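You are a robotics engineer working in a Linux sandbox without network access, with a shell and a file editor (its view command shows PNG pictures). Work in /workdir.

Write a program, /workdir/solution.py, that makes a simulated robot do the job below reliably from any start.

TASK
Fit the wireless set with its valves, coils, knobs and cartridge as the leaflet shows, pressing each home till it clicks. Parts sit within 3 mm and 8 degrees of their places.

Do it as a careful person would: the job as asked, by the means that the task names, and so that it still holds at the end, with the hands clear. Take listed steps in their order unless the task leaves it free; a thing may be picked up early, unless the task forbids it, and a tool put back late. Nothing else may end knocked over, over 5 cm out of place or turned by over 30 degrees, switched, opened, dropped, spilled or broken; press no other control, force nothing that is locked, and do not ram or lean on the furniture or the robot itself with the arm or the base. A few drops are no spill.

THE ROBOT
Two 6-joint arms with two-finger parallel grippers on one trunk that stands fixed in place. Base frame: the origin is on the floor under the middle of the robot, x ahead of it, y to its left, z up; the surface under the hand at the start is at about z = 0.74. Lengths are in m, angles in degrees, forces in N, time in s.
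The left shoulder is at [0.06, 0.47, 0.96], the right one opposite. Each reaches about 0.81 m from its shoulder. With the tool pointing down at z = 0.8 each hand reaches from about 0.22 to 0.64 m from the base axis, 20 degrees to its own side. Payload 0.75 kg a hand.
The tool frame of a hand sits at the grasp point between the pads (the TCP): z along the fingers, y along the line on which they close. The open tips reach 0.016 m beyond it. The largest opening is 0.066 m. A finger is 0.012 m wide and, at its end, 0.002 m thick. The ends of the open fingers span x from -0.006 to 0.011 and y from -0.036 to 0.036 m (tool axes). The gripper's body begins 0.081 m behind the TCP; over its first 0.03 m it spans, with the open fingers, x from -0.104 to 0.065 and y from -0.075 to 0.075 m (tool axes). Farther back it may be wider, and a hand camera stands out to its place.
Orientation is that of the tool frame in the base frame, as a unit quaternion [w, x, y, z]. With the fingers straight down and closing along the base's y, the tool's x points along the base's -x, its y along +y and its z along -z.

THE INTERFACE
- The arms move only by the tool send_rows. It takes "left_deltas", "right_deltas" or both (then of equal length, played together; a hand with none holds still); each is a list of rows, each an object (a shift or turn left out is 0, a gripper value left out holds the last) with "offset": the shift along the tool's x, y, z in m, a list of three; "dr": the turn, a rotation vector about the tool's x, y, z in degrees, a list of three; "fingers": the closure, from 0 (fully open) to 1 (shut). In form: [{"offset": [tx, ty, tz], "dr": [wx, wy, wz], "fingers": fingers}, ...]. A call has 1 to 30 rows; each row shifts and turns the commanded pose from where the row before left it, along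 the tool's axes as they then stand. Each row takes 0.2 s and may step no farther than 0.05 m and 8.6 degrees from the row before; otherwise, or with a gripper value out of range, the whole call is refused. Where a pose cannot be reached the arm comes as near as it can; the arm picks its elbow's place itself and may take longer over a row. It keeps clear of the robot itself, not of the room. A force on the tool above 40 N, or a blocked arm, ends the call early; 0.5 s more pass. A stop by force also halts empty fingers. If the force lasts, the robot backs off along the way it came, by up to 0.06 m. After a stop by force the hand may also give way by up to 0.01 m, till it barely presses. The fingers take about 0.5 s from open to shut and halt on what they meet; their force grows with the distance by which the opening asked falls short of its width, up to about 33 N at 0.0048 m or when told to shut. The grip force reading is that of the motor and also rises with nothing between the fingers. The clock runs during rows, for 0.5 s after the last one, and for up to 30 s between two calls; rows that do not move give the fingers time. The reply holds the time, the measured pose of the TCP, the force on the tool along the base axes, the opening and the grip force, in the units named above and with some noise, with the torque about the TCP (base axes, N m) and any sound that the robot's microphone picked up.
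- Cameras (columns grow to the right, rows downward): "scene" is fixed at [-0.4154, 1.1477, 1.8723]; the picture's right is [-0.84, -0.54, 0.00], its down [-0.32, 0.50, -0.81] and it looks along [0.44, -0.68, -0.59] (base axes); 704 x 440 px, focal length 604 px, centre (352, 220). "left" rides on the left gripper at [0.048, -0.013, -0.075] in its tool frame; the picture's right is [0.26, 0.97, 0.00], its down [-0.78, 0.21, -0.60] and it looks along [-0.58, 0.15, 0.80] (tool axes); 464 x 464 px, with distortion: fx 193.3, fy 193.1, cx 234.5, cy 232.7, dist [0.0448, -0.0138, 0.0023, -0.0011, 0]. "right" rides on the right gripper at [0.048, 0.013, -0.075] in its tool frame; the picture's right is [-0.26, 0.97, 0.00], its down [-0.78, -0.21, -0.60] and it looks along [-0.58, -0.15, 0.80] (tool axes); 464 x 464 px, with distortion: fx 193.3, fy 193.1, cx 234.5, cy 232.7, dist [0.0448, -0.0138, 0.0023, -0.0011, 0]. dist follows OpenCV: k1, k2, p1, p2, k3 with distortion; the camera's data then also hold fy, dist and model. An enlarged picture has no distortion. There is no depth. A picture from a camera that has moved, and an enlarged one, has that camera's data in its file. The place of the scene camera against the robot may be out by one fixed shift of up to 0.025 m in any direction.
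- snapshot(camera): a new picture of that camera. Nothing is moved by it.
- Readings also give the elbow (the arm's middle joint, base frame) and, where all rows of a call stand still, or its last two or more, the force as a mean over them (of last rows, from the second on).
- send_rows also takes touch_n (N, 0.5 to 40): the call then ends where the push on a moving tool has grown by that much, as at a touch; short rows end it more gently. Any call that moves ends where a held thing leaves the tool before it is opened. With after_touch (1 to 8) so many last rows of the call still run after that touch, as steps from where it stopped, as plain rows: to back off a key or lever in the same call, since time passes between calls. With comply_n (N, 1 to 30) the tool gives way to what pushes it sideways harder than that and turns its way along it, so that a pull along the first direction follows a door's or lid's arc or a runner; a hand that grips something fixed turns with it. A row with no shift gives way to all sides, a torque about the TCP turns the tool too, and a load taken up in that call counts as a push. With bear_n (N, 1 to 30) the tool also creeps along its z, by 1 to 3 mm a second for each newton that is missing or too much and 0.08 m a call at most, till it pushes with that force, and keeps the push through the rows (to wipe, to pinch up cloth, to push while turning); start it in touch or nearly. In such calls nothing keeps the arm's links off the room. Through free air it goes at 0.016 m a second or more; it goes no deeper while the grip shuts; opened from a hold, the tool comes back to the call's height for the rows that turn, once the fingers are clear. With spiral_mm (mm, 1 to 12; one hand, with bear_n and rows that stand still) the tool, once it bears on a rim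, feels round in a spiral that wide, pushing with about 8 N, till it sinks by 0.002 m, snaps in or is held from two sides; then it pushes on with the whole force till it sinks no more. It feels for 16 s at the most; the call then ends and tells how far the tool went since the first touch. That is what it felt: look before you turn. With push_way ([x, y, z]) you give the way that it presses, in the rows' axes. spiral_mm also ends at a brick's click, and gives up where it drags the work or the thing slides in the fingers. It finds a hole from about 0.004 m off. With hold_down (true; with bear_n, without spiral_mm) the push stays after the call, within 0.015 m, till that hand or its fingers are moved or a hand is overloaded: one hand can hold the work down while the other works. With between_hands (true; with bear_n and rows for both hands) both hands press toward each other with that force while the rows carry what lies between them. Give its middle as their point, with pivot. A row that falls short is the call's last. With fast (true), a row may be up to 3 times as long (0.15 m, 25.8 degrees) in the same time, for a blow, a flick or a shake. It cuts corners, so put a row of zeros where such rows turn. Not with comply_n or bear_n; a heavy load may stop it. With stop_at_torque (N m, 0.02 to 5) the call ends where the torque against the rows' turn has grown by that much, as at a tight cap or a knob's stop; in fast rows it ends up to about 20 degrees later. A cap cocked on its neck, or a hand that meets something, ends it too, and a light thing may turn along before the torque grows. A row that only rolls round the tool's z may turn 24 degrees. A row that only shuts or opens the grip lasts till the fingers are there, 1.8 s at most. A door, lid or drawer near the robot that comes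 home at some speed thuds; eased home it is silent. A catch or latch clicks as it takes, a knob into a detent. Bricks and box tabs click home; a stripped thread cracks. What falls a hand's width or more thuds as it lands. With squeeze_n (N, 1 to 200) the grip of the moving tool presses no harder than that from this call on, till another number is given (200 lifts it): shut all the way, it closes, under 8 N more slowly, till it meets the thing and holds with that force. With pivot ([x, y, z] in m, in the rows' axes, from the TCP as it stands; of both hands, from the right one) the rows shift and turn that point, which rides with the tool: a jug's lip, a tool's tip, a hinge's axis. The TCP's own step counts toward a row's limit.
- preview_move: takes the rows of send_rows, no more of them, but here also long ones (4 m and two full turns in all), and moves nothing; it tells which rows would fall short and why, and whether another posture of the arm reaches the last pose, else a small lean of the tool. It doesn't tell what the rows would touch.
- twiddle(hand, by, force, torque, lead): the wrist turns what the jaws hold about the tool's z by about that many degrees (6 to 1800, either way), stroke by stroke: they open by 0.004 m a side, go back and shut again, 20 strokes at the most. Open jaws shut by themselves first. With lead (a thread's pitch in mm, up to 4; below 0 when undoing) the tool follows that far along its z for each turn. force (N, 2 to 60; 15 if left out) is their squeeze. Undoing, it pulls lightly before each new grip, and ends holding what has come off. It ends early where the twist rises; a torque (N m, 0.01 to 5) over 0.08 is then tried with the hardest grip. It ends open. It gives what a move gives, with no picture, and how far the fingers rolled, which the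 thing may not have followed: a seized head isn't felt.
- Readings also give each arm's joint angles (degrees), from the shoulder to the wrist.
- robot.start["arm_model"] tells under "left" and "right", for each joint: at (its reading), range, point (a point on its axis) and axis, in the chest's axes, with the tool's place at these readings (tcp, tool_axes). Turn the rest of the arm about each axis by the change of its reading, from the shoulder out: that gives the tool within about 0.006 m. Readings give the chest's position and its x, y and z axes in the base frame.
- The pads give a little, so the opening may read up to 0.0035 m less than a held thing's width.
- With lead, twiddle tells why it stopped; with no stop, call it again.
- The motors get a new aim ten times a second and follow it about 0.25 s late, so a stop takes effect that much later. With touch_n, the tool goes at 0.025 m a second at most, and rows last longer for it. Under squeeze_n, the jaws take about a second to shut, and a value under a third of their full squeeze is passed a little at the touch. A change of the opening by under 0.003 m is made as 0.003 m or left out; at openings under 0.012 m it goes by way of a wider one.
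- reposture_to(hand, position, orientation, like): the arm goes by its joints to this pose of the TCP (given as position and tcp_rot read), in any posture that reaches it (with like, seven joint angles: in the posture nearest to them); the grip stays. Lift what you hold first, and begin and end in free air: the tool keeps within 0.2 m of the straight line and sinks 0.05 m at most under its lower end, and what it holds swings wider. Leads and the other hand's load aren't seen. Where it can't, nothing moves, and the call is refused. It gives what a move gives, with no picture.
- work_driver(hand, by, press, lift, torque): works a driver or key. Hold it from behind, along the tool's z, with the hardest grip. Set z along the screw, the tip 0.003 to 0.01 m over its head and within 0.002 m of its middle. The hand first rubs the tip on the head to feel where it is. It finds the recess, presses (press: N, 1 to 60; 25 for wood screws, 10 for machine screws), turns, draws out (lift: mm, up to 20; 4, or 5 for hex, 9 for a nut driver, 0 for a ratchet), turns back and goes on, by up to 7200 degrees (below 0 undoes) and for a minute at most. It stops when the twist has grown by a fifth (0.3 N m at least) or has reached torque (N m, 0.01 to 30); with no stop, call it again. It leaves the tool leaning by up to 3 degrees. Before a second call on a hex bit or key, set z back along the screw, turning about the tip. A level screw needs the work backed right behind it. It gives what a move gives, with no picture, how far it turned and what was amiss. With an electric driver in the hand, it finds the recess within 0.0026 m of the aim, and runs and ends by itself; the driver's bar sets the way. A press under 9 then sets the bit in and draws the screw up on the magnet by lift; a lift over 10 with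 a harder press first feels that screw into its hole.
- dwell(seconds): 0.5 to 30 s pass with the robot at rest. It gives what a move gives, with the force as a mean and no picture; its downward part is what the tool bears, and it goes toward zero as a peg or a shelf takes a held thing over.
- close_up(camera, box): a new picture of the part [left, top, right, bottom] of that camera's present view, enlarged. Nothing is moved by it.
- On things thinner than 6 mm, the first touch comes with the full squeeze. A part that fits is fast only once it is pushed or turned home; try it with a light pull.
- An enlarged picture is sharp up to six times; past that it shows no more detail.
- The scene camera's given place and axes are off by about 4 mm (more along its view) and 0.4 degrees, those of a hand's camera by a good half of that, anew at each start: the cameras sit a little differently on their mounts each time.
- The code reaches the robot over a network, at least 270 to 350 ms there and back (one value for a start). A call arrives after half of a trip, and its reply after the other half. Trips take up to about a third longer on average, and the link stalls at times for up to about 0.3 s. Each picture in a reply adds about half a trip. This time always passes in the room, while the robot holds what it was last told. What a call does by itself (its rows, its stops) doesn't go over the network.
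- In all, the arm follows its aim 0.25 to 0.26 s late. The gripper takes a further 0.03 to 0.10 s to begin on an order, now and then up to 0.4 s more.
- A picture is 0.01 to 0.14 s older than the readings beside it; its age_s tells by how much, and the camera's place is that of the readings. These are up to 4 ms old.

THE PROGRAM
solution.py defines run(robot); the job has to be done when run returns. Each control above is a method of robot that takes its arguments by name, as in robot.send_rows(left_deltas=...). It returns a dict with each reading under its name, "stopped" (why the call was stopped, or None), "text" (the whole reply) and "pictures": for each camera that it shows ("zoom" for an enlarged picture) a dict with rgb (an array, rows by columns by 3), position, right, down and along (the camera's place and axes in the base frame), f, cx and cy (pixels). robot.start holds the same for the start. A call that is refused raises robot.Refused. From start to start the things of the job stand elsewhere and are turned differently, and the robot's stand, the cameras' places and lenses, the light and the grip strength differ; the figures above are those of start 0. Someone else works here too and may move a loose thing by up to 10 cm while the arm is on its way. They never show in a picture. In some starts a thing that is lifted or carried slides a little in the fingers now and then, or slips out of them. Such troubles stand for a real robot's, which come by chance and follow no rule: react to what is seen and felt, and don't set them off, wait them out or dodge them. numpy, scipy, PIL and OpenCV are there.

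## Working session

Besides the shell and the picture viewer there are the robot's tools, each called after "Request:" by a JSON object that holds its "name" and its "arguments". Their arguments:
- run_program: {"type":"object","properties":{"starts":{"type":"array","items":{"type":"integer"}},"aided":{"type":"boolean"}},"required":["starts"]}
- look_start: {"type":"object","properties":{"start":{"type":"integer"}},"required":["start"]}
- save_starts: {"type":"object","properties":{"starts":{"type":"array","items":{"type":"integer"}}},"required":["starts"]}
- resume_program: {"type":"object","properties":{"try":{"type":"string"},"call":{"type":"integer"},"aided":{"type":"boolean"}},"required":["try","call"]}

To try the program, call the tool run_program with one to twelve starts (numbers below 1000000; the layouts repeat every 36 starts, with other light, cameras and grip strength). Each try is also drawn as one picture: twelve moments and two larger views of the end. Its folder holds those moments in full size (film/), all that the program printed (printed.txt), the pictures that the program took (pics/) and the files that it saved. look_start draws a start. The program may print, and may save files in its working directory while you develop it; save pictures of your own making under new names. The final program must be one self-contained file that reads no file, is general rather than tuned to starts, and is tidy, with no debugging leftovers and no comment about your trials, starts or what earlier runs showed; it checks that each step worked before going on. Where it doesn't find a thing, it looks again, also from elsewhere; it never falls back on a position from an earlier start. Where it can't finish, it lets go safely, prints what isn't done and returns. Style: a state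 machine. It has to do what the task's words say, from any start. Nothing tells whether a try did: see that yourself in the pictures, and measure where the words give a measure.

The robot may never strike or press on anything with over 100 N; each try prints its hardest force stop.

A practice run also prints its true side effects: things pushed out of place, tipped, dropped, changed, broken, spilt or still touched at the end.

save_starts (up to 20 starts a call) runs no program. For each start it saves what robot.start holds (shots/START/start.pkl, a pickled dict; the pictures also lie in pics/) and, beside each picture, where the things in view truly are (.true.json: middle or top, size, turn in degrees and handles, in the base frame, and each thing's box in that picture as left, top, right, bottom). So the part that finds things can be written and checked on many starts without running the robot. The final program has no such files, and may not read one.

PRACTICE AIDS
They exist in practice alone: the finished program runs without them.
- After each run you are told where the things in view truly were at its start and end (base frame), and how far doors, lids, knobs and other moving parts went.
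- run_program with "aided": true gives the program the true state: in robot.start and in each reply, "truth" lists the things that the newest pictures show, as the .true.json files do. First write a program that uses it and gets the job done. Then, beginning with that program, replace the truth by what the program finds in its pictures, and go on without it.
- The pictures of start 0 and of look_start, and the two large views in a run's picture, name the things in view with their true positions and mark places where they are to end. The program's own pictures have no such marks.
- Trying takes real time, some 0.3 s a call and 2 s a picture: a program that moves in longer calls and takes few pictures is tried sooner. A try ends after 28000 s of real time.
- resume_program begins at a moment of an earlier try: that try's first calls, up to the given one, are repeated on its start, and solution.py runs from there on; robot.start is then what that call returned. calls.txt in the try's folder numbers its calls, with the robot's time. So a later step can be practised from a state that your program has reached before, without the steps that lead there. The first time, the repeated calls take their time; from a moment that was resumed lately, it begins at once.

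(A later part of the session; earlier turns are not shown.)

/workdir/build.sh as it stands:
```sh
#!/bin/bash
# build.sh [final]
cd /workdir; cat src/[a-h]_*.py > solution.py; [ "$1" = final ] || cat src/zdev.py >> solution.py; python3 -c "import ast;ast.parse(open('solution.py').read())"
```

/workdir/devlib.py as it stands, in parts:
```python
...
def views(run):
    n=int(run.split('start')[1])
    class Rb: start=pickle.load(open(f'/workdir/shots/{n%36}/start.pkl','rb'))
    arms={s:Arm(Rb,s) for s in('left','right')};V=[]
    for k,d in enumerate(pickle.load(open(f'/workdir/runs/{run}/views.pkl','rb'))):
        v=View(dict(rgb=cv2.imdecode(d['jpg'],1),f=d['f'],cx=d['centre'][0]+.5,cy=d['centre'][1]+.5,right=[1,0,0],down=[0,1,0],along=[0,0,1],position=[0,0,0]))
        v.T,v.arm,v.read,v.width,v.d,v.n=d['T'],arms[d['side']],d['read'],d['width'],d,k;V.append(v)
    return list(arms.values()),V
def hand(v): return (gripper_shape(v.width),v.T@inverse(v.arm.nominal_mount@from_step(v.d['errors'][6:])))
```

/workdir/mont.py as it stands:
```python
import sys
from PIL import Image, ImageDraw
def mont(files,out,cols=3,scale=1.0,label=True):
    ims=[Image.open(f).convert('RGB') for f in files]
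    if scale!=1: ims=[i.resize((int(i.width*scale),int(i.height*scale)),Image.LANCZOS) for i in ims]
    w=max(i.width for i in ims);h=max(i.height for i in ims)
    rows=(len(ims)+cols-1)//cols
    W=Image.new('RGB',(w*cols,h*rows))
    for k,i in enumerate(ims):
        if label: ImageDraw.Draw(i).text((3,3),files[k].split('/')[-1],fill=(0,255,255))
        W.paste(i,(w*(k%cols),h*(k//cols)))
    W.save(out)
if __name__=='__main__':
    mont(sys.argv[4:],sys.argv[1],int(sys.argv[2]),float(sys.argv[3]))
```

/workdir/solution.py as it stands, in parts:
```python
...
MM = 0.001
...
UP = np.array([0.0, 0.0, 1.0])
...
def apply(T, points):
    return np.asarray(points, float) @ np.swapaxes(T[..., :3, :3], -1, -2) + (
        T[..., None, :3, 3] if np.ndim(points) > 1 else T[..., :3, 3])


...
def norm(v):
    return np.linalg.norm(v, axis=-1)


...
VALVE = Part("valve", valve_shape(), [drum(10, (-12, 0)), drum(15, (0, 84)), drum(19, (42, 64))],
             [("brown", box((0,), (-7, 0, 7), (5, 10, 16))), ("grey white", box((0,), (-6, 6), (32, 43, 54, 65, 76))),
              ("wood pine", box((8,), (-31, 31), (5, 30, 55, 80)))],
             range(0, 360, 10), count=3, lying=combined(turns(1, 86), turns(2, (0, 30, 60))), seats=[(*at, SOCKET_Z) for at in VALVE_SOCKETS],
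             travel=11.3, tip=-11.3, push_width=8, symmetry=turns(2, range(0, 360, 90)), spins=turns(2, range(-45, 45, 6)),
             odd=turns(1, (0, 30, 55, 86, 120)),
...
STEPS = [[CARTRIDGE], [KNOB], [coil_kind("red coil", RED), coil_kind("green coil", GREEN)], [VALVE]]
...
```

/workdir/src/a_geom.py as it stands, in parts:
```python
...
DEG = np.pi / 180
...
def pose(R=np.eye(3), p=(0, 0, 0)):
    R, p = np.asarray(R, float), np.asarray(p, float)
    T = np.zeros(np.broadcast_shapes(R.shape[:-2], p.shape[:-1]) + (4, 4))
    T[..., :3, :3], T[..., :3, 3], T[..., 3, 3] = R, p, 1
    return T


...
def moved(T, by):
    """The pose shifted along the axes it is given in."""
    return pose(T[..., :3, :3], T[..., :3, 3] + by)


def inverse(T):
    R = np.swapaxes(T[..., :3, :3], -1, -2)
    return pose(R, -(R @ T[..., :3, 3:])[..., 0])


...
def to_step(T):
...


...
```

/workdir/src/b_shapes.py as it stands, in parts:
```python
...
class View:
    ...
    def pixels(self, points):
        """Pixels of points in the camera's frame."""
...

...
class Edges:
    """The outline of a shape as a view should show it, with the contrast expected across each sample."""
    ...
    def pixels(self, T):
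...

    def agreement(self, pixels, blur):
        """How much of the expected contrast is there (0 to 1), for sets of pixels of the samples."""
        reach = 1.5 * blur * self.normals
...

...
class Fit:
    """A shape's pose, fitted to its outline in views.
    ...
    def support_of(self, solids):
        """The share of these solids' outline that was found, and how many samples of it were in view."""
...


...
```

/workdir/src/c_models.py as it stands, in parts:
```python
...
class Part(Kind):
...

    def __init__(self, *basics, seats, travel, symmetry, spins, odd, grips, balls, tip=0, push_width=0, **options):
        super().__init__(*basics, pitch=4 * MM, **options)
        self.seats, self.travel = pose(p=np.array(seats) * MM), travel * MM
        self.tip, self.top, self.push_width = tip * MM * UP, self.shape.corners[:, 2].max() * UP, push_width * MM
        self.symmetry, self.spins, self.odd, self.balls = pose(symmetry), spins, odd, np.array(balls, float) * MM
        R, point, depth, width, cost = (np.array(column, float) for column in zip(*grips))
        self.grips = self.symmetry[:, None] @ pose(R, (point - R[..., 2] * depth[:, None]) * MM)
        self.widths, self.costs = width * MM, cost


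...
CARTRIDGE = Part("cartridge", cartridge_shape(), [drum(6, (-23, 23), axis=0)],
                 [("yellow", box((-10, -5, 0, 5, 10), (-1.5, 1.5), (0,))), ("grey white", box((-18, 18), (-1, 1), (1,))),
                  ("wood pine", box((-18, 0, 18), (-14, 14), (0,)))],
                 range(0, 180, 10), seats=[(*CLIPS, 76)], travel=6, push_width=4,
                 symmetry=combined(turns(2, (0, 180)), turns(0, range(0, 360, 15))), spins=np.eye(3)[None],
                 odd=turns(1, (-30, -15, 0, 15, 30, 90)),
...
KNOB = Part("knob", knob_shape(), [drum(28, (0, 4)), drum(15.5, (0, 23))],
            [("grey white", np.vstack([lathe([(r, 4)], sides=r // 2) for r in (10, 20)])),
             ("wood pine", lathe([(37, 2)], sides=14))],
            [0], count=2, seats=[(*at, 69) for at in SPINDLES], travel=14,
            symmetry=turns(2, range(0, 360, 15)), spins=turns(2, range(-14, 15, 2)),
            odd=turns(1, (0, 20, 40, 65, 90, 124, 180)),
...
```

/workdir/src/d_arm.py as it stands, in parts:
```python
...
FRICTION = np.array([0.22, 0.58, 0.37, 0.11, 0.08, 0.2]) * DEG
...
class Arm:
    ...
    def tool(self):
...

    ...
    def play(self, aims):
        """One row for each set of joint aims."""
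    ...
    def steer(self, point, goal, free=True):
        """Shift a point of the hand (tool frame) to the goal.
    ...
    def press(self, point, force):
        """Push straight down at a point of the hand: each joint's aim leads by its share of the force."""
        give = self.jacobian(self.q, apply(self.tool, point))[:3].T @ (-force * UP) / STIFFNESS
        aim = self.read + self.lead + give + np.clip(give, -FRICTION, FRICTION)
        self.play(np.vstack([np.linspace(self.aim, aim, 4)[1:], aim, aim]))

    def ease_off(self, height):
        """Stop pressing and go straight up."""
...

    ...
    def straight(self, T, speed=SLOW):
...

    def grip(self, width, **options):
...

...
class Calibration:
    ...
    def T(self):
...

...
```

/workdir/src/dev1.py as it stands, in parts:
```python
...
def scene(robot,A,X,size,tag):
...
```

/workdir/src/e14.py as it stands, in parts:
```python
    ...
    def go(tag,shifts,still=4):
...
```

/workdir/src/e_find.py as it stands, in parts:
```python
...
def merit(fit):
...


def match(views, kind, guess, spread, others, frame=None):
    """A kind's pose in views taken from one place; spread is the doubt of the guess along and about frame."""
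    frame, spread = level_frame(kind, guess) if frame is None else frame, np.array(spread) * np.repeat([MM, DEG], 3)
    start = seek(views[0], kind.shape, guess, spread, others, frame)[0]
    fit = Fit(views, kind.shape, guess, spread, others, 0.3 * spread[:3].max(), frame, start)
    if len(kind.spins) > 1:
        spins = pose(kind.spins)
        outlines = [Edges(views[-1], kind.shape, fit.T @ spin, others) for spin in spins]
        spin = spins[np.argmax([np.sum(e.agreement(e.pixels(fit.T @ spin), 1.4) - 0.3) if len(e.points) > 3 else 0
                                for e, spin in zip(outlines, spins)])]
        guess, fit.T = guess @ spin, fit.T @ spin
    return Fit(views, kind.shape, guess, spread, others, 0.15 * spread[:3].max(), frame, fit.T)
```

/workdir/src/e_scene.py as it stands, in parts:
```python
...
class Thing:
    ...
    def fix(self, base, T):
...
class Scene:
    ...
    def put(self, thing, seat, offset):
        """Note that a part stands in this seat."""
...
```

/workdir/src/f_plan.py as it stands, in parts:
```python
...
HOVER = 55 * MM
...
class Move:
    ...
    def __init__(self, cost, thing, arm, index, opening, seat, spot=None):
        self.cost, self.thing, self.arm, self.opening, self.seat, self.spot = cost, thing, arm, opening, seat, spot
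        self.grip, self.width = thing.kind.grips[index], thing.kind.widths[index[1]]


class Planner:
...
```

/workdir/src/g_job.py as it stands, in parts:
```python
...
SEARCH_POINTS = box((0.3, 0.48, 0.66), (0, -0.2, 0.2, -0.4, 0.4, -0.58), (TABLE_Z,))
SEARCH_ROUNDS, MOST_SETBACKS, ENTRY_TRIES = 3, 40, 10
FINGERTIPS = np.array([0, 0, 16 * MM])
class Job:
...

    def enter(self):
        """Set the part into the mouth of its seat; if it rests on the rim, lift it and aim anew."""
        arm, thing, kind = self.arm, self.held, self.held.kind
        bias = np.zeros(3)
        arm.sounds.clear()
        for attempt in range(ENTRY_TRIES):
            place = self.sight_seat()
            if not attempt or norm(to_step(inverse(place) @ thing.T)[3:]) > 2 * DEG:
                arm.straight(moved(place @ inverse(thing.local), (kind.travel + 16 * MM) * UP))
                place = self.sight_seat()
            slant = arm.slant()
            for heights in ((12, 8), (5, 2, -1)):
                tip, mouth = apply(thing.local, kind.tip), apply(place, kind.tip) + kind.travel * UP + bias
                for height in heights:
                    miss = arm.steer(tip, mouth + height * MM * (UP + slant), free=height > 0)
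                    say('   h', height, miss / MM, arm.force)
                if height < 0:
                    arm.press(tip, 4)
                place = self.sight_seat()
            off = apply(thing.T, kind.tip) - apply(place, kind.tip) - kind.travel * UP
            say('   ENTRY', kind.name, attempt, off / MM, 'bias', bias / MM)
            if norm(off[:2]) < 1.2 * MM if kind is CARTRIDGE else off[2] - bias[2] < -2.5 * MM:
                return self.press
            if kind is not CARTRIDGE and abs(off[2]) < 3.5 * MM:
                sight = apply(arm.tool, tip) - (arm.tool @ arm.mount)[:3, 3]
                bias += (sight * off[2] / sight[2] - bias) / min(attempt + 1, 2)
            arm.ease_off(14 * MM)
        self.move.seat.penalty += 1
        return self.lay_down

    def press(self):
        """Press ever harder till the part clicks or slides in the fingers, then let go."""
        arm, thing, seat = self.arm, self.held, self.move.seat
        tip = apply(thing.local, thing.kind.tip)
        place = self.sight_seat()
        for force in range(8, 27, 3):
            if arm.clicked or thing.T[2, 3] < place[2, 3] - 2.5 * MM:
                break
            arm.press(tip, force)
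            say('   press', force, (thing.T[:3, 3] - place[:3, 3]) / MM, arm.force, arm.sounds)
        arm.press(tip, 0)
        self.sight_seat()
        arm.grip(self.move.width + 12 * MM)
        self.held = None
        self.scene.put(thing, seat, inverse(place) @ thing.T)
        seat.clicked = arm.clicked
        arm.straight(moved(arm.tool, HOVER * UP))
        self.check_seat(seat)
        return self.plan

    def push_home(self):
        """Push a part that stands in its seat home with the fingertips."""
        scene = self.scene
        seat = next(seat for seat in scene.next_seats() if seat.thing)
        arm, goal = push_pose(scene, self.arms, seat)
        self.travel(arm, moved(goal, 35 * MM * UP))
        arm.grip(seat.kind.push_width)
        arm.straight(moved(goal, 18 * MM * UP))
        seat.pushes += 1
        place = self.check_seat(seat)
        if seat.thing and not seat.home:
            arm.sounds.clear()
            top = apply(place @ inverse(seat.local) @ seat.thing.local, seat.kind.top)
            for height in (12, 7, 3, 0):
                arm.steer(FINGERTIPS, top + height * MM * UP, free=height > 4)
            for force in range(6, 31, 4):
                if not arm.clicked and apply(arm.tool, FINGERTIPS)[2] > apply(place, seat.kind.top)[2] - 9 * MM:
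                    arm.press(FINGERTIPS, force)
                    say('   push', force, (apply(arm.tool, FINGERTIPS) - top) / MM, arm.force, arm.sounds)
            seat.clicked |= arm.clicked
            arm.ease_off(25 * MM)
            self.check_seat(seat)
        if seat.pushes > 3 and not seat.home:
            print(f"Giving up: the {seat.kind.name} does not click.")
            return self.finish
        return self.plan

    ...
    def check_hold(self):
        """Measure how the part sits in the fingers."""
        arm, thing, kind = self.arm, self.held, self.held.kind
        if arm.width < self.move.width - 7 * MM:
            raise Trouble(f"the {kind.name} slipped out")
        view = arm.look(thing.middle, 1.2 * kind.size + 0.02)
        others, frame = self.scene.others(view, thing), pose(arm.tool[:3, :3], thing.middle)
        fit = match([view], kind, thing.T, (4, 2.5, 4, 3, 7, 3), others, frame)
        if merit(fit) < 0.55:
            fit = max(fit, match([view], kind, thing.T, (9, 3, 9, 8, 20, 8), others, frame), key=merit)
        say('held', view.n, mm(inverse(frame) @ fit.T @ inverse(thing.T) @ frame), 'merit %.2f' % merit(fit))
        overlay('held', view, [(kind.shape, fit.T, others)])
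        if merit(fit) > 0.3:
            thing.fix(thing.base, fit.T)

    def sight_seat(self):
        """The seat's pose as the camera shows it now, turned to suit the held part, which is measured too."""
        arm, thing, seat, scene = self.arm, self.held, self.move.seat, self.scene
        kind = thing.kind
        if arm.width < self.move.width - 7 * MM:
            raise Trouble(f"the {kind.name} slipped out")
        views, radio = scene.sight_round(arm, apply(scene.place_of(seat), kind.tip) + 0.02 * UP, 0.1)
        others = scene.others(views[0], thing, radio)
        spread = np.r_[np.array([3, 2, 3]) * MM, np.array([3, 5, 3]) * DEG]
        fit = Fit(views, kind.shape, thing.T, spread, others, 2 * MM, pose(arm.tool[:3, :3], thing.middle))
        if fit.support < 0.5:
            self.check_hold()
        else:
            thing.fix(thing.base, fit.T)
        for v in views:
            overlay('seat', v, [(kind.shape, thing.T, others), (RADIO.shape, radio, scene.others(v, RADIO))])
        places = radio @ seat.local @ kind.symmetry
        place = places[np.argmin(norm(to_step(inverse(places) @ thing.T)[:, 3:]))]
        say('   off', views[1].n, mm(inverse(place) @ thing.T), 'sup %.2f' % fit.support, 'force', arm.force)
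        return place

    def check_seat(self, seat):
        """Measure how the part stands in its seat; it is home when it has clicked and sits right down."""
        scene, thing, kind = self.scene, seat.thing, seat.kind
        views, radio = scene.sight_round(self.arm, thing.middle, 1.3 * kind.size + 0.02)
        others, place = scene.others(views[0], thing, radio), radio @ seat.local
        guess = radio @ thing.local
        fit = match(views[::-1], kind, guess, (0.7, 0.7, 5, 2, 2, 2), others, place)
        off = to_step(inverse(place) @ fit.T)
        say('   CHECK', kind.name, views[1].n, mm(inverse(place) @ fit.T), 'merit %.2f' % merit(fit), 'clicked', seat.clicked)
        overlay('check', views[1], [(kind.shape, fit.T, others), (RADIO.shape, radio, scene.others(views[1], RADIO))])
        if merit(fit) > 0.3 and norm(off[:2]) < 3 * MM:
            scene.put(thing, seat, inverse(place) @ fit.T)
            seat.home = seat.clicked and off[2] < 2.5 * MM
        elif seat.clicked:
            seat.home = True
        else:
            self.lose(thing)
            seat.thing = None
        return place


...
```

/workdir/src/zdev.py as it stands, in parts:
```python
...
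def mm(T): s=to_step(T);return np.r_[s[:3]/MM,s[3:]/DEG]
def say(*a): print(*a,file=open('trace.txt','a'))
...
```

```bash
cd /workdir && python3 - <<'E'
p='src/g_job.py';s=open(p).read()
a="""            if norm(off[:2]) < 1.2 * MM if"""
b="""            if kind is VALVE:
                z0 = apply(arm.tool, tip)
                for force in (7, 10, 13, 16, 19):
                    arm.press(tip, force)
                    say('      probe', force, (apply(arm.tool, tip) - z0) / MM, arm.force, arm.sounds)
                    if apply(arm.tool, tip)[2] < z0[2] - 4 * MM: break
                place = self.sight_seat()
                off2 = apply(thing.T, kind.tip) - apply(place, kind.tip) - kind.travel * UP
                if off2[2] < -3 * MM: return self.press
            if norm(off[:2]) < 1.2 * MM if"""
assert a in s
open('/tmp/g_test.py','w').write(s.replace(a,b))
E
cat src/[a-f]_*.py /tmp/g_test.py src/zdev.py > solution.py; cat >> solution.py <<'E'
STEPS[:]=[[VALVE]];MOST_SETBACKS=4
E
python3 mont.py v/m.png 3 1 runs/027_start0/o{375,367,790,952,958,885}_seat.jpg
```

```text
(no output)
```

Request:
{"name": "run_program", "arguments": {"starts": [0]}}

```text
start 0: the program ran to its end; ended at 617 s after 461 calls; force stops 0; side effects: none; picture: runs/029_start0/film.png
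truly, at the start (base frame, m): wireless set middle [0.414, -0.041, 0.782], turned -94.0 degrees; radio valve middle [0.676, -0.481, 0.758], turned -41.0 degrees; radio valve middle [0.403, -0.458, 0.758], turned -50.0 degrees; radio valve middle [0.462, -0.536, 0.758], turned -84.0 degrees; red coil middle [0.325, 0.384, 0.749], turned 5.0 degrees; green coil middle [0.579, 0.129, 0.749], turned -155.0 degrees; tuning knob middle [0.373, 0.22, 0.751], turned 179.0 degrees; tuning knob middle [0.242, 0.245, 0.751], turned -23.0 degrees; yellow cartridge middle [0.34, -0.265, 0.746], turned -13.0 degrees; coil block middle [0.495, 0.264, 0.752], turned -90.0 degrees; cartridge rest middle [0.38, -0.346, 0.746], turned -90.0 degrees
truly, at the end (base frame, m): wireless set middle [0.414, -0.041, 0.782], turned -94.0 degrees; radio valve middle [0.46, -0.098, 0.858], turned 176.0 degrees; radio valve middle [0.456, -0.176, 0.858], turned 86.0 degrees; radio valve middle [0.466, -0.026, 0.857], turned 176.0 degrees; red coil middle [0.325, 0.384, 0.749], turned 5.0 degrees; green coil middle [0.579, 0.129, 0.749], turned -155.0 degrees; tuning knob middle [0.373, 0.22, 0.751], turned 179.0 degrees; tuning knob middle [0.242, 0.245, 0.751], turned -23.0 degrees; cartridge rest middle [0.38, -0.346, 0.746], turned -90.0 degrees; coil block middle [0.495, 0.264, 0.752], turned -90.0 degrees; leaflet middle [0.765, 0.005, 0.873], turned -91.0 degrees
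Traceback (most recent call last):
  File "solution.py", line 1726, in run
    try: _run(robot)
         ~~~~^^^^^^^
  File "solution.py", line 1676, in run
    Job(robot).run()
    ~~~~~~~~~~~~~~^^
  File "solution.py", line 1349, in run
    state = state()
  File "solution.py", line 1564, in inspect
    self.check_seat(seat)
    ~~~~~~~~~~~~~~~^^^^^^
  File "solution.py", line 1657, in check_seat
    views, radio = scene.sight_round(self.arm, thing.middle, 1.3 * kind.size + 0.02)
                                               ^^^^^^^^^^^^
AttributeError: 'NoneType' object has no attribute 'middle'
```

View /workdir/v/m.png

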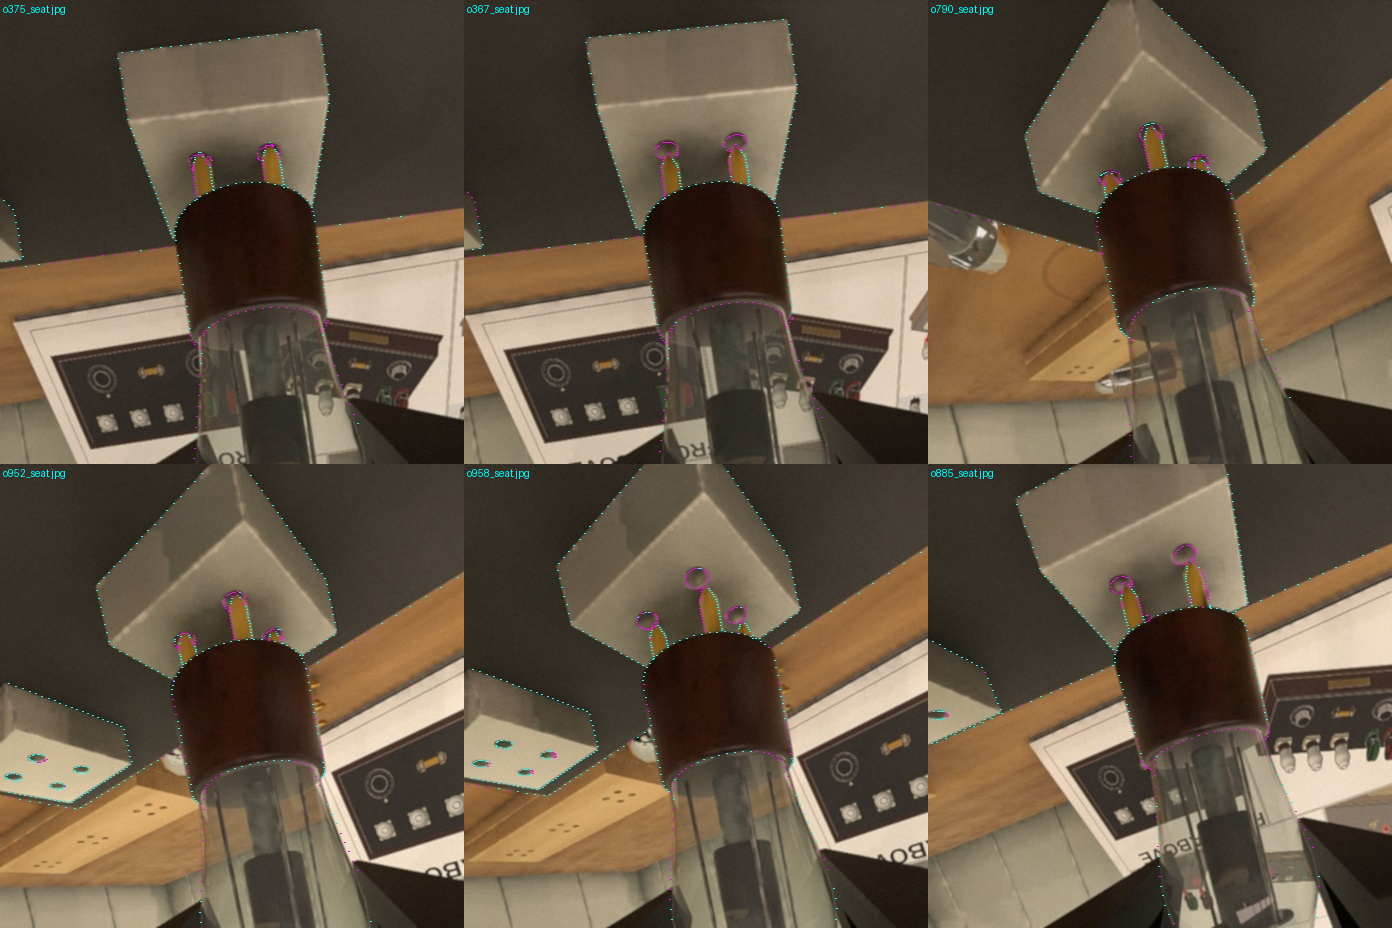

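```bash
cd /workdir && grep -v "^  measure\|calib\|^   set\|^   h \|STATE\|arrived" runs/029_start0/trace.txt | sed -n 14,150p | cut -c1-150
```

```text
   valve [ 689.6 -480.6  755.7] 0.71 
   cartridge rest [ 393.  -346.4  740.5] 0.76
MOVE valve right 0.2 [ 415.5 -458.2  755.7] 
   grip right 0.2 opening 56 tilt 47 True
at grip [ 0.9  0.1  0.8 -0.6  0.4 -0.4] [-2.4  0.7  5. ]
width 34.3 38.0
held 80 [-0.2  0.  -1.8 -2.   1.3 -2.1] merit 0.71
   seat cost 0.0
held 81 [-0.2 -0.1 -0.4 -1.9  0.5 -1.8] merit 0.69
   off 83 [-11.6   0.1  41.2  -0.6   0.5   3.1] sup 0.66 force [-5.  -9.2  1.5]
   off 85 [-2.2  1.2 27.4 -0.1  0.7 -0.4] sup 0.71 force [-6.1 -9.3  0. ]
   off 87 [-3.7  1.6 19.   0.4  0.5 -0.3] sup 0.72 force [1.4 2.6 1.8]
   off 89 [ 0.3  1.1 13.   0.5  0.3  0.6] sup 0.71 force [1.4 4.  8. ]
   ENTRY valve 0 [0.4 1.2 1.7] bias [0. 0. 0.]
      probe 7 [ 0.  -0.1  0.2] [ 1.7  3.  10.5] []
      probe 10 [ 0.1 -0.1  0.2] [ 2.4  5.  14.2] []
      probe 13 [ 0.3 -0.3  0.2] [ 3.1  4.5 15.7] []
      probe 16 [ 0.7 -0.3  0.2] [ 3.5  6.5 19.5] []
      probe 19 [ 0.9 -0.9  0.4] [-0.9 -1.4 20.7] []
   off 91 [ 0.   0.9 12.9  1.3 -0.1  1.4] sup 0.72 force [-0.9 -1.4 20.7]
   off 93 [ 0.1 -1.  21.1  0.1  0.3  1. ] sup 0.70 force [ 0.2  0.2 -4.4]
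   off 95 [ 0.5 -0.3 23.1  1.2 -0.   0.5] sup 0.72 force [ 6.1  6.5 -0.8]
   off 97 [-1.5 -0.4 12.2  1.6 -0.8  1.2] sup 0.70 force [0.4 0.6 5.6]
   ENTRY valve 1 [-1.4  0.   1. ] bias [-1.8  0.2  1.7]
      probe 7 [-0.4 -0.4 -0.2] [0.4 0.6 9. ] []
      probe 10 [-0.2 -0.5 -0.3] [ 0.1 -0.3 10.5] []
      probe 13 [-0.2 -0.4 -0.5] [ 1.7  3.2 14.8] []
      probe 16 [-0.4 -0.4 -0.8] [ 1.8  2.4 16.4] []
      probe 19 [-0.4 -0.4 -0.8] [ 2.2  4.  19.8] []
   off 99 [-2.2 -0.7 12.   0.7 -1.3  1.8] sup 0.68 force [ 2.2  4.  19.8]
   off 101 [-1.9 -1.  22.7 -0.5 -1.2  1.6] sup 0.68 force [-0.7 -0.8 -4.6]
   off 103 [ 0.3  0.8 32.   0.7  0.1 -0.7] sup 0.68 force [-6.6 -9.4 -0.2]
   off 105 [-3.8 -0.1 20.2  0.8 -0.5 -1.1] sup 0.71 force [2.5 4.2 1.8]
   off 107 [-1.1  1.6 13.2  0.8 -0.2 -0.3] sup 0.71 force [2.4 4.1 8.9]
   ENTRY valve 2 [-0.9  1.8  1.9] bias [-1.4  0.2  1.3]
      probe 7 [ 0.3 -0.1  0.1] [ 0.3 -0.   9.7] []
      probe 10 [ 0.4 -0.1  0.1] [-0.  -0.2 12.8] []
      probe 13 [ 0.7 -0.2  0.1] [-0.9 -1.6 15.1] []
      probe 16 [ 0.9 -0.1 -0. ] [ 1.9  2.7 20. ] []
      probe 19 [ 1.8 -0.5  0. ] [ 3.   5.6 22. ] []
   off 109 [-0.9  1.6 13.1  0.7  0.6  0.2] sup 0.69 force [ 3.   5.6 22. ]
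   off 111 [-2.   0.  21.3 -0.4  1.3 -1.8] sup 0.71 force [-0.5 -1.  -4.7]
   off 113 [-0.7  1.7 29.4  0.4  0.3 -0.5] sup 0.70 force [ 6.3 11.9 -2.3]
   off 115 [-5.2  1.6 21.6  0.6 -0.4 -0.9] sup 0.72 force [ 3.6  8.3 -1.5]
   off 117 [-1.6 -0.5 12.3  1.4 -1.5 -0.1] sup 0.70 force [3.3 4.  5.1]
   ENTRY valve 3 [-1.4 -0.1  1. ] bias [-1.7  0.2  1.6]
      probe 7 [-0.2 -0.1 -0.4] [ 3.8  6.3 10.5] []
      probe 10 [-1.2 -0.3 -1.4] [ 3.5  5.8 12.3] []
      probe 13 [-4.9 -0.6 -4.4] [ 2.3  5.  14.4] []
held 120 [-3.  -0.2 -1.3  5.5 -4.7  6.6] merit 0.70
   off 119 [-2.5 -0.8 10.9  1.8 -6.9 -7. ] sup 0.43 force [ 2.3  5.  14.4]
   off 122 [-2.8 -4.4 18.4  0.5 -7.3 -6.5] sup 0.73 force [-0.4 -0.5 -5. ]
   off 124 [-0.6 -1.4 24.8 -0.3 -0.1 -0.2] sup 0.72 force [ 0.1  2.5 -2.3]
   off 126 [ 0.4 -2.4 20.3  0.7 -0.9 -0.4] sup 0.74 force [ 3.2  4.1 -0.1]
   off 128 [-2.4 -0.2 12.   0.7 -0.7  0.2] sup 0.71 force [ 0.1 -0.8  5.7]
   ENTRY valve 4 [-2.3  0.1  0.7] bias [-1.4  0.1  1.3]
      probe 7 [-0.4 -0.5 -0.3] [ 1.4  2.2 10.1] []
      probe 10 [-0.6 -0.6 -0.3] [ 0.8  0.6 12.4] []
      probe 13 [-1.4 -0.6 -2.1] [ 4.1  6.1 13.8] []
      probe 16 [-2.9 -0.9 -5.3] [ 2.3  3.4 15.8] []
   off 130 [-3.  -0.6  6.9  1.4 -3.3  0.4] sup 0.69 force [ 2.3  3.4 15.8]
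   off 132 [-2.9 -0.6  6.8  1.4 -3.5  0.6] sup 0.67 force [ 2.3  3.4 15.8]
   press 8 [-3.3 -0.4  6.5] [ 0.4  1.2 11.4] []
   press 11 [-3.3 -0.3  6.5] [ 1.2  1.4 13.3] []
   press 14 [-3.2 -0.4  6.4] [ 1.9  2.9 17. ] []
   press 17 [-3.1 -0.4  6.3] [ 2.5  4.7 21.7] []
   press 20 [-3.4 -0.7  6. ] [ 3.   3.2 22.5] []
   press 23 [-3.4 -0.7  6. ] [ 3.3  4.9 26. ] []
   press 26 [-3.3 -0.9  5.7] [ 5.   7.8 30.3] []
   off 134 [-3.2 -0.7  6.4  2.4 -4.9  0.9] sup 0.69 force [0.3 1.4 1.6]
   CHECK valve 136 [ -3.5  -0.4   6.3   3.8  -4.3 -31.9] merit 0.03 clicked False
MOVE valve right 0.3 [ 478.9 -533.4  756.9] 
   grip right 0.5 opening 56 tilt 47 True
at grip [ 1.  -0.2  0.3 -1.2  0.6 -0.7] [2.4 0.5 2.9]
width 32.8 38.0
held 149 [ 0.9 -0.2 -2.2 -1.9 -1.5 -2.9] merit 0.73
   seat cost 0.0
  reply ['heard: thud']
held 150 [-0.8 -0.2 -1.7  1.3  2.2  3.5] merit 0.68
   off 152 [-8.3 -3.  47.  -0.8  2.4 -2.8] sup 0.69 force [-5.  -9.2 -1.2]
   off 154 [-2.5  0.9 22.7 -0.4  0.3  0.9] sup 0.75 force [0.2 2.1 2.9]
   off 156 [-1.6  2.3 20.4 -1.   0.7  0.9] sup 0.73 force [-6.3 -7.8 -0.6]
   off 158 [-1.  -0.4 12.2 -1.3  3.1  0.8] sup 0.69 force [1.4 2.3 7.4]
   ENTRY valve 0 [-1.7 -0.6  1. ] bias [0. 0. 0.]
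      probe 7 [-0.2 -0.2 -0.1] [ 2.6  3.4 10.1] []
      probe 10 [-0.2 -0.  -0.1] [ 1.3  3.3 13. ] []
      probe 13 [-0.3 -0.  -0.8] [ 4.1  5.8 16.3] []
      probe 16 [-0.4 -0.  -1.3] [ 2.6  3.3 17.5] []
      probe 19 [-0.5 -0.6 -4.1] [ 5.   7.  19.8] []
   off 160 [-1.4 -0.5  8.  -0.   2.9 -0.6] sup 0.67 force [ 5.   7.  19.8]
   off 162 [-1.4 -0.5  7.9 -0.1  2.8 -1. ] sup 0.66 force [ 5.   7.  19.8]
   press 8 [-1.6 -0.2  7.5] [ 0.4  0.9 12. ] []
   press 11 [-1.4 -0.1  7.2] [ 3.2  5.4 14.7] []
   press 14 [-1.4 -0.2  7.1] [-0.1  0.5 16.2] []
   press 17 [-1.3 -0.3  6.7] [ 3.9  6.3 19.6] []
  reply ['heard: snap']
   press 20 [-3.1 -0.5  2.5] [ 2.9  6.  19.8] ['heard: snap']
   off 164 [-2.  -0.6  2.8  0.6  1.7 -1.5] sup 0.65 force [-0.8  0.3  1.1]
   CHECK valve 166 [ -2.1  -0.3   0.9   0.2   3.6 -10.5] merit 0.18 clicked True
MOVE valve right 0.4 [ 689.6 -480.6  755.7] 
   grip right 0.8 opening 56 tilt 37 True
at grip [ 1.2  1.1 -1.7  0.6 -0.8  0.6] [-11.5   1.5   3.9]
width 35.9 38.0
held 177 [ 0.5  1.7 -0.8  2.5  0.9  1.3] merit 0.70
   seat cost 0.0
held 178 [ 0.1  0.1 -0.5 -3.1 -0.2 -2.8] merit 0.62
   off 180 [-2.5  6.5 63.3  2.3 -2.   5.2] sup 0.68 force [-4.2 -7.  -0.6]
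   off 182 [-1.3  1.6 27.  -0.5  0.1 -0.2] sup 0.73 force [-5.  -7.3  0.8]
   off 184 [ 2.8 -1.8 18.7  0.3 -0.5 -1.3] sup 0.76 force [2.  1.1 2.7]
   off 186 [-0.6  0.2 11.1 -1.3  1.2 -0.7] sup 0.64 force [1.4 2.1 6.2]
   ENTRY valve 0 [-0.8 -0.  -0.2] bias [0. 0. 0.]
      probe 7 [ 0.6 -0.3  0. ] [-0.1 -0.8 10. ] []
      probe 10 [ 0.5 -0.5 -0.5] [ 0.3 -0.5 12. ] []
      probe 13 [-0.9 -0.2 -3.8] [ 0.6  0.6 13. ] []
      probe 16 [-1.  -0.3 -5.4] [ 1.7  2.5 16.1] []
   off 188 [-1.9  0.7  6.1 -1.6  1.1  0.3] sup 0.66 force [ 1.7  2.5 16.1]
   off 190 [-2.1  0.7  6.1 -1.4  0.8  0.6] sup 0.65 force [ 1.7  2.5 16.1]
   press 8 [-2.2  1.2  5.6] [-1.4 -3.  10. ] []
   press 11 [-1.9  1.1  5.6] [-1.  -1.9 12.8] []
   press 14 [-1.7  1.   5.7] [-0.6 -1.3 16.6] []
  reply ['heard: snap']
   press 17 [-2.2  0.6  2.3] [ 1.4  2.7 17.3] ['heard: snap']
   off 192 [-2.   0.7  2.7 -1.8 -0.1  0.7] sup 0.70 force [-2.4 -5.5 -2.9]
   CHECK valve 194 [-1.4  1.4 -3.2 -1.2  1.2 -8.2] merit 0.35 clicked True
MOVE valve right 2.4 [ 605.6 -111.   758.4] transfer
   grip right 2.4 opening 48 tilt 22 True
at grip [ 0.5 -0.1 -0.1 -0.1  1.5  0.6] [-11.5  -6.2   3.4]
width 29.3 30.0
held 213 [-1.7 -1.1  0.4 -1.7  1.1  1.6] merit 0.58
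held 214 [-0.1 -0.3 -0.2  2.  -0.6 -0.1] merit 0.54
   lay 12 [ 1.3 -0.5  0.7] [1.4 0.6 2.3]
   lay 10 [ 0.  -0.5 -1.2] [ 1.9 -0.2  1.8]
   lay 8 [-0.7  0.5 -1. ] [-8.8 -3.4  1.8]
   lay 6 [0.  0.6 0.5] [-10.1  -2.4   1.5]
   lay 4 [0.7 0.2 1.7] [-6.5 -1.6  2. ]
   lay 2 [ 0.4 -0.3  1.9] [-7.7 -2.4  1.8]
   lay 0 [ 0.1 -0.3  1.7] [-9.6 -2.8  2. ]
```

```bash
cd /workdir
python3 mont.py v/m.png 4 1 runs/029_start0/o{134_seat,136_check,166_check,194_check}.jpg runs/027_start0/o{089,149,187,212}_check.jpg
```

```text
(no output)
```

View /workdir/v/m.png

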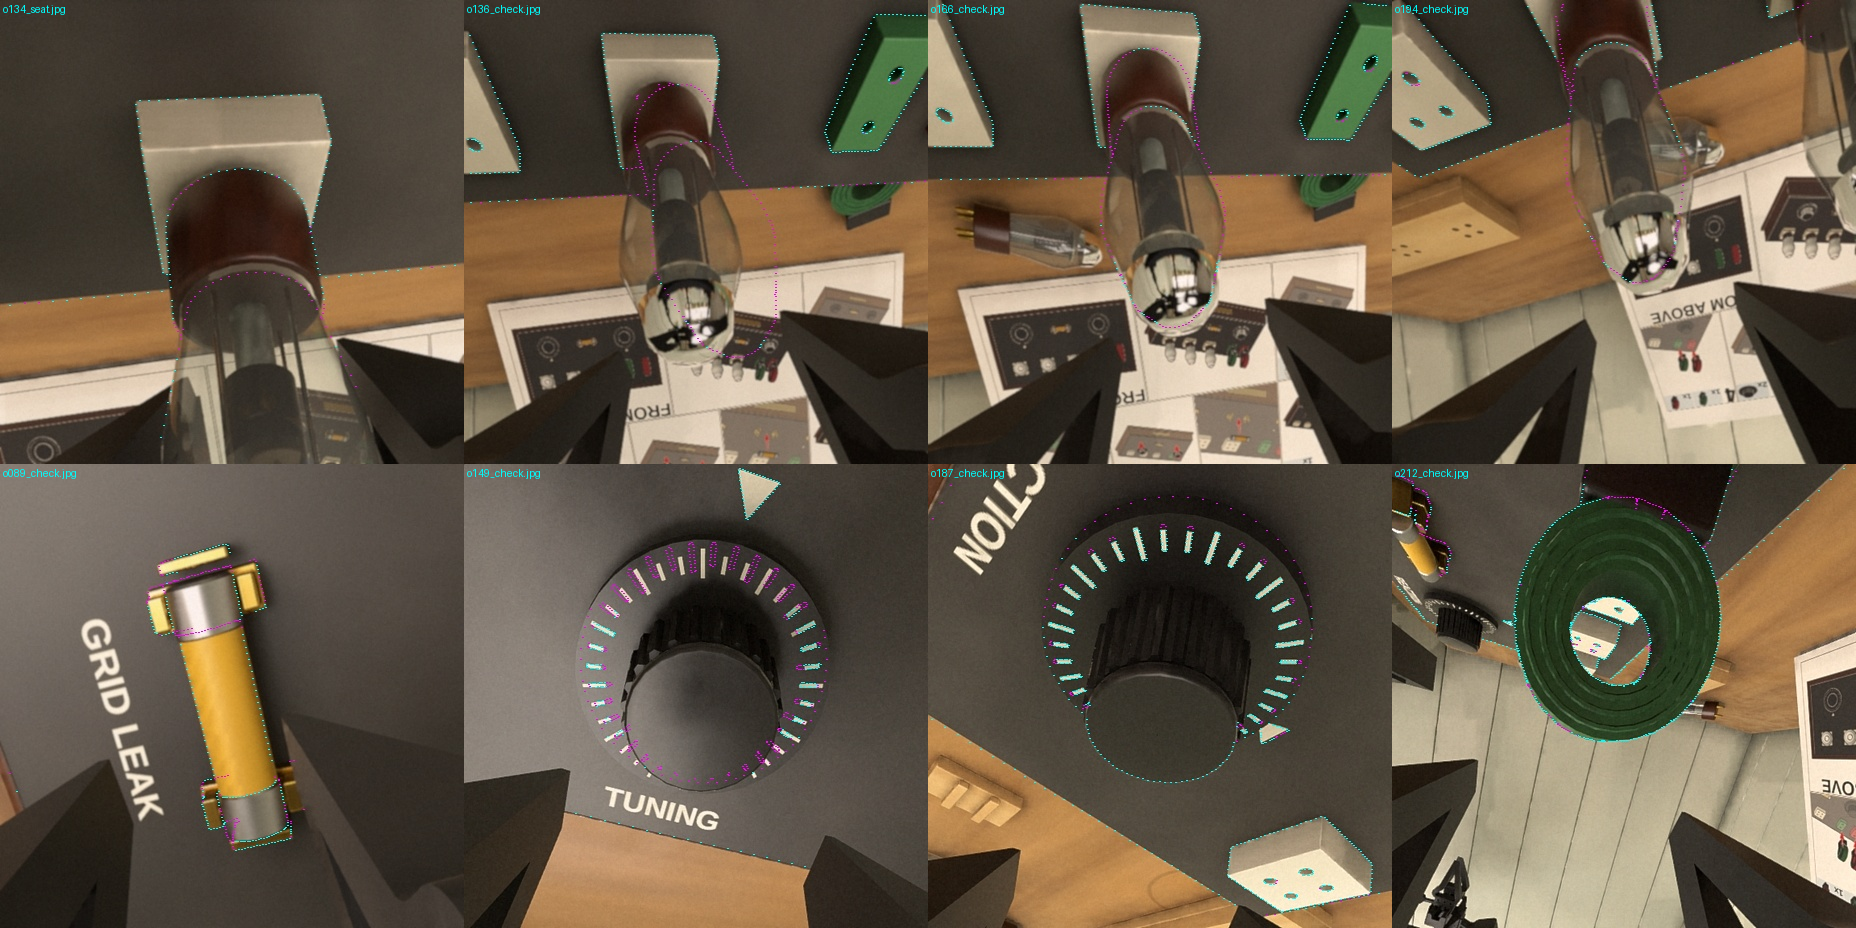

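```bash
cd /workdir && python3 - <<'E'
def edit(p,pairs):
    s=open(p).read()
    for a,b in pairs:
        if isinstance(a,tuple):
            i=s.index(a[0]);j=s.index(a[1],i);s=s[:i]+b+s[j:]
        else:
            assert a in s,a
            s=s.replace(a,b)
    open(p,'w').write(s)
import inspect
open('ed.py','w').write('''def edit(p,pairs):
    p='/workdir/src/'+p;s=open(p).read()
    for a,b in pairs:
        if isinstance(a,tuple):
            i=s.index(a[0]);j=s.index(a[1],i) if a[1] else len(s);s=s[:i]+b+s[j:]
        else:
            assert a in s,a
            s=s.replace(a,b)
    open(p,'w').write(s)
''')
edit('src/g_job.py',[(("    def enter(self):","    def push_home(self):"),'''    def enter(self):
        """Set the part onto the mouth of its seat; if it rests on the rim, lift it and aim anew."""
        arm, move, thing, kind = self.arm, self.move, self.held, self.held.kind
        move.tries += 1
        if move.tries > ENTRY_TRIES:
            move.seat.penalty += 1
            return self.lay_down
        arm.sounds.clear()
        place = self.sight_seat()
        if move.tries == 1 or norm(to_step(inverse(place) @ thing.T)[3:]) > 2 * DEG:
            arm.straight(moved(place @ inverse(thing.local), (kind.travel + 16 * MM) * UP))
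            place = self.sight_seat()
        slant = arm.slant()
        for heights in ((12, 8), (5, 2, -1)):
            tip, mouth = apply(thing.local, kind.tip), apply(place, kind.tip) + kind.travel * UP + move.bias
            for height in heights:
                miss = arm.steer(tip, mouth + height * MM * (UP + slant), free=height > 0)
                say('   h', height, miss / MM, arm.force)
            if height < 0:
                arm.press(tip, 4)
            place = self.sight_seat()
        off = apply(thing.T, kind.tip) - apply(place, kind.tip) - kind.travel * UP
        sight = apply(thing.T, kind.tip) - (arm.tool @ arm.mount)[:3, 3]
        depth_error = sight * off[2] / sight[2]
        say('   ENTRY', kind.name, move.tries, off / MM, 'aside', (off - depth_error) / MM, 'bias', move.bias / MM)
        if abs(off[2]) < 3 * MM:
            move.bias += (depth_error - move.bias) * (0.5 if off[2] > -1.5 * MM else 0)
        if off[2] < -2 * MM and norm(off[:2]) < 3 * MM or norm(off - depth_error) < kind.catch:
            return self.press
        arm.ease_off(14 * MM)
        return self.enter

    def press(self):
        """Press the part on till it clicks, setting it upright whenever it has given way; then let go."""
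        arm, move, thing, kind = self.arm, self.move, self.held, self.held.kind
        gripped, lowest, stalls = apply(thing.local, kind.middle), kind.travel, 0
        while not arm.clicked and stalls < 3:
            tip = apply(thing.local, kind.tip)
            arm.bear_down(tip, 25, 2 * MM)
            arm.press(tip, 1)
            place = self.sight_seat()
            height, lean = thing.T[2, 3] - place[2, 3] - move.bias[2], thing.T[:3, kind.axis] - place[:3, kind.axis]
            stalls, lowest = (stalls + 1) * (height > lowest - 0.8 * MM), min(lowest, height)
            lever = arm.tool[2, 3] - apply(arm.tool, tip)[2]
            say('   PRESSED height %.1f tilt %.1f slid %.1f' % (height / MM, norm(lean) / DEG, norm(apply(thing.local, kind.middle) - gripped) / MM), arm.sounds)
            if arm.clicked:
                break
            if stalls and height > kind.travel - 2 * MM and kind is not CARTRIDGE or lever < 0.03 and norm(lean) > 6 * DEG:
                arm.ease_off(kind.travel - height + 14 * MM)
                return self.enter
            if norm(apply(thing.local, kind.middle) - gripped) > 4 * MM:
                break
            if lever > 0.03 and norm(lean) > 1.2 * DEG:
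                arm.steer(np.zeros(3), arm.tool[:3, 3] - lean * lever, free=False)
        arm.press(tip, 0)
        arm.grip(move.width + 12 * MM)
        self.held = None
        self.scene.put(thing, move.seat, inverse(place) @ thing.T)
        move.seat.clicked = arm.clicked
        arm.straight(moved(arm.tool, HOVER * UP))
        self.check_seat(move.seat)
        return self.plan

'''),
(("            for force in range(6, 31, 4):","            seat.clicked |= arm.clicked"),'''            arm.press(FINGERTIPS, 4)
            arm.bear_down(FINGERTIPS, 31, seat.kind.travel)
'''),
("    def press(self):\n        \"\"\"Press the part on till it clicks, setting it upright whenever it has given way; then let go.\"\"\"\n        arm, move, thing, kind = self.arm, self.move, self.held, self.held.kind\n        gripped, lowest, stalls = apply(thing.local, kind.middle), kind.travel, 0\n        while not arm.clicked and stalls < 3:",
 "    def press(self):\n        \"\"\"Press the part on till it clicks, setting it upright whenever it has given way; then let go.\"\"\"\n        arm, move, thing, kind = self.arm, self.move, self.held, self.held.kind\n        gripped, lowest, stalls = apply(thing.local, kind.middle), kind.travel, 0\n        while stalls < 3:"),
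(("        guess = radio @ thing.local\n","        off = to_step(inverse(place) @ fit.T)"),'''        fit = match_seated(views, kind, place, others)
        if merit(fit) < 0.5:
            fit = max(fit, match(views[::-1], kind, radio @ thing.local, (1.5, 1.5, 4, 4, 4, 2), others, place), key=merit)
'''),
("seat.home = seat.clicked and off[2] < 2.5 * MM","seat.home = (seat.clicked or seat.pushes > 1) and off[2] < 3.5 * MM"),
("ENTRY_TRIES = 3, 40, 10","ENTRY_TRIES = 3, 40, 12"),
])
edit('src/d_arm.py',[("        aim = self.read + self.lead + give + np.clip(give, -FRICTION, FRICTION)\n        self.play(np.vstack([np.linspace(self.aim, aim, 4)[1:], aim, aim]))\n",
'''        aim = self.read + self.lead + give + np.clip(give, -FRICTION, FRICTION) * (np.arange(6) == 1)
        self.play(np.vstack([np.linspace(self.aim, aim, 4)[1:], aim, aim]))

    def bear_down(self, point, most, way):
        """Press ever harder, till something clicks or the point has sunk that far."""
        start = apply(self.tool, point)
        for force in range(7, most + 1, 3):
            if self.clicked or apply(self.tool, point)[2] < start[2] - way:
                break
            self.press(point, force)
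            say('      press', force, (apply(self.tool, point) - start) / MM, self.force)
'''),
('"""Push straight down at a point of the hand: each joint\'s aim leads by its share of the force."""',
 '''"""Push straight down at a point of the hand.

        Each joint's aim leads by its share of the force; only the shoulder is driven past its friction.
        """''')])
edit('src/f_plan.py',[("        self.grip, self.width = thing.kind.grips[index], thing.kind.widths[index[1]]\n","        self.grip, self.width = thing.kind.grips[index], thing.kind.widths[index[1]]\n        self.tries, self.bias = 0, np.zeros(3)\n")])
edit('src/c_models.py',[("tip=0, push_width=0, **options):","tip=0, push_width=0, catch=1.5,\n                 axis=2, **options):"),
("        self.seats, self.travel = pose(p=np.array(seats) * MM), travel * MM\n","        self.seats, self.travel, self.catch, self.axis = pose(p=np.array(seats) * MM), travel * MM, catch * MM, axis\n"),
("travel=6, push_width=4,","travel=6.3, push_width=4, catch=1.1, axis=0,")])
edit('src/e_find.py',[("def match(views, kind, guess, spread, others, frame=None):","def match(views, kind, guess, spread, others, frame=None, spun=True):"),
("    if len(kind.spins) > 1:","    if spun and len(kind.spins) > 1:")])
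open('src/e_find.py','a').write('''

def match_seated(views, kind, place, others):
    """The pose of a part that stands upright in its seat, at whatever height."""
    heights = np.arange(-1 * MM, kind.travel + 1 * MM, 0.4 * MM)
    poses = place @ pose((kind.spins if kind is KNOB else np.eye(3)[None])[:, None], heights[:, None] * UP).reshape(-1, 4, 4)
    edges = Edges(views[-1], kind.shape, moved(place, 2 * MM * UP), others)
    best = np.average(edges.agreement(edges.pixels(poses), 1.4), 1, edges.weights).argmax() if len(edges.points) > 3 else 0
    return Fit(views, kind.shape, poses[best], np.repeat([0.5 * MM, 3 * MM, 2 * DEG], (2, 1, 3)), others, 1.2 * MM)
''')
edit('src/g_job.py',[("fit = match([view], kind, thing.T, (4, 2.5, 4, 3, 7, 3), others, frame)","fit = match([view], kind, thing.T, (4, 2.5, 4, 3, 7, 3), others, frame, kind is KNOB)"),
("match([view], kind, thing.T, (9, 3, 9, 8, 20, 8), others, frame), key=merit)","match([view], kind, thing.T, (9, 3, 9, 8, 20, 8), others, frame, kind is KNOB), key=merit)"),
("""        if fit.support < 0.5:
            self.check_hold()
        else:
            thing.fix(thing.base, fit.T)
""","""        pins, in_sight = fit.support_of(range(4))
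        if kind is VALVE and (pins < 0.3 or in_sight < 8) and thing.T[2, 3] > (radio @ seat.local)[2, 3] + kind.travel + 4 * MM:
            fit = match(views, kind, fit.T, (2, 2, 2, 2, 2, 2), others)
            say('   respun %.2f %d' % (pins, in_sight), mm(inverse(thing.T) @ fit.T), fit.support_of(range(4)))
        if fit.support < 0.5:
            self.check_hold()
        else:
            thing.fix(thing.base, fit.T)
""")])
E
./build.sh; cat > tr.sh <<'E'
#!/bin/bash
# tr.sh run [extra grep -v pattern]
grep -v "^  measure\|calib\|^   set\|^   h \|STATE\|^   off\|arrived\|^   lay\|^   [a-z ]* \[.*\] [01]\.[0-9][0-9] *$\|seat cost 0\|  reply \['heard: snap${2:+\\|$2}" /workdir/runs/$1/trace.txt | sed 's/  */ /g; s/\[ /[/g' | cut -c1-170
E
chmod +x tr.sh
```

```text
(no output)
```

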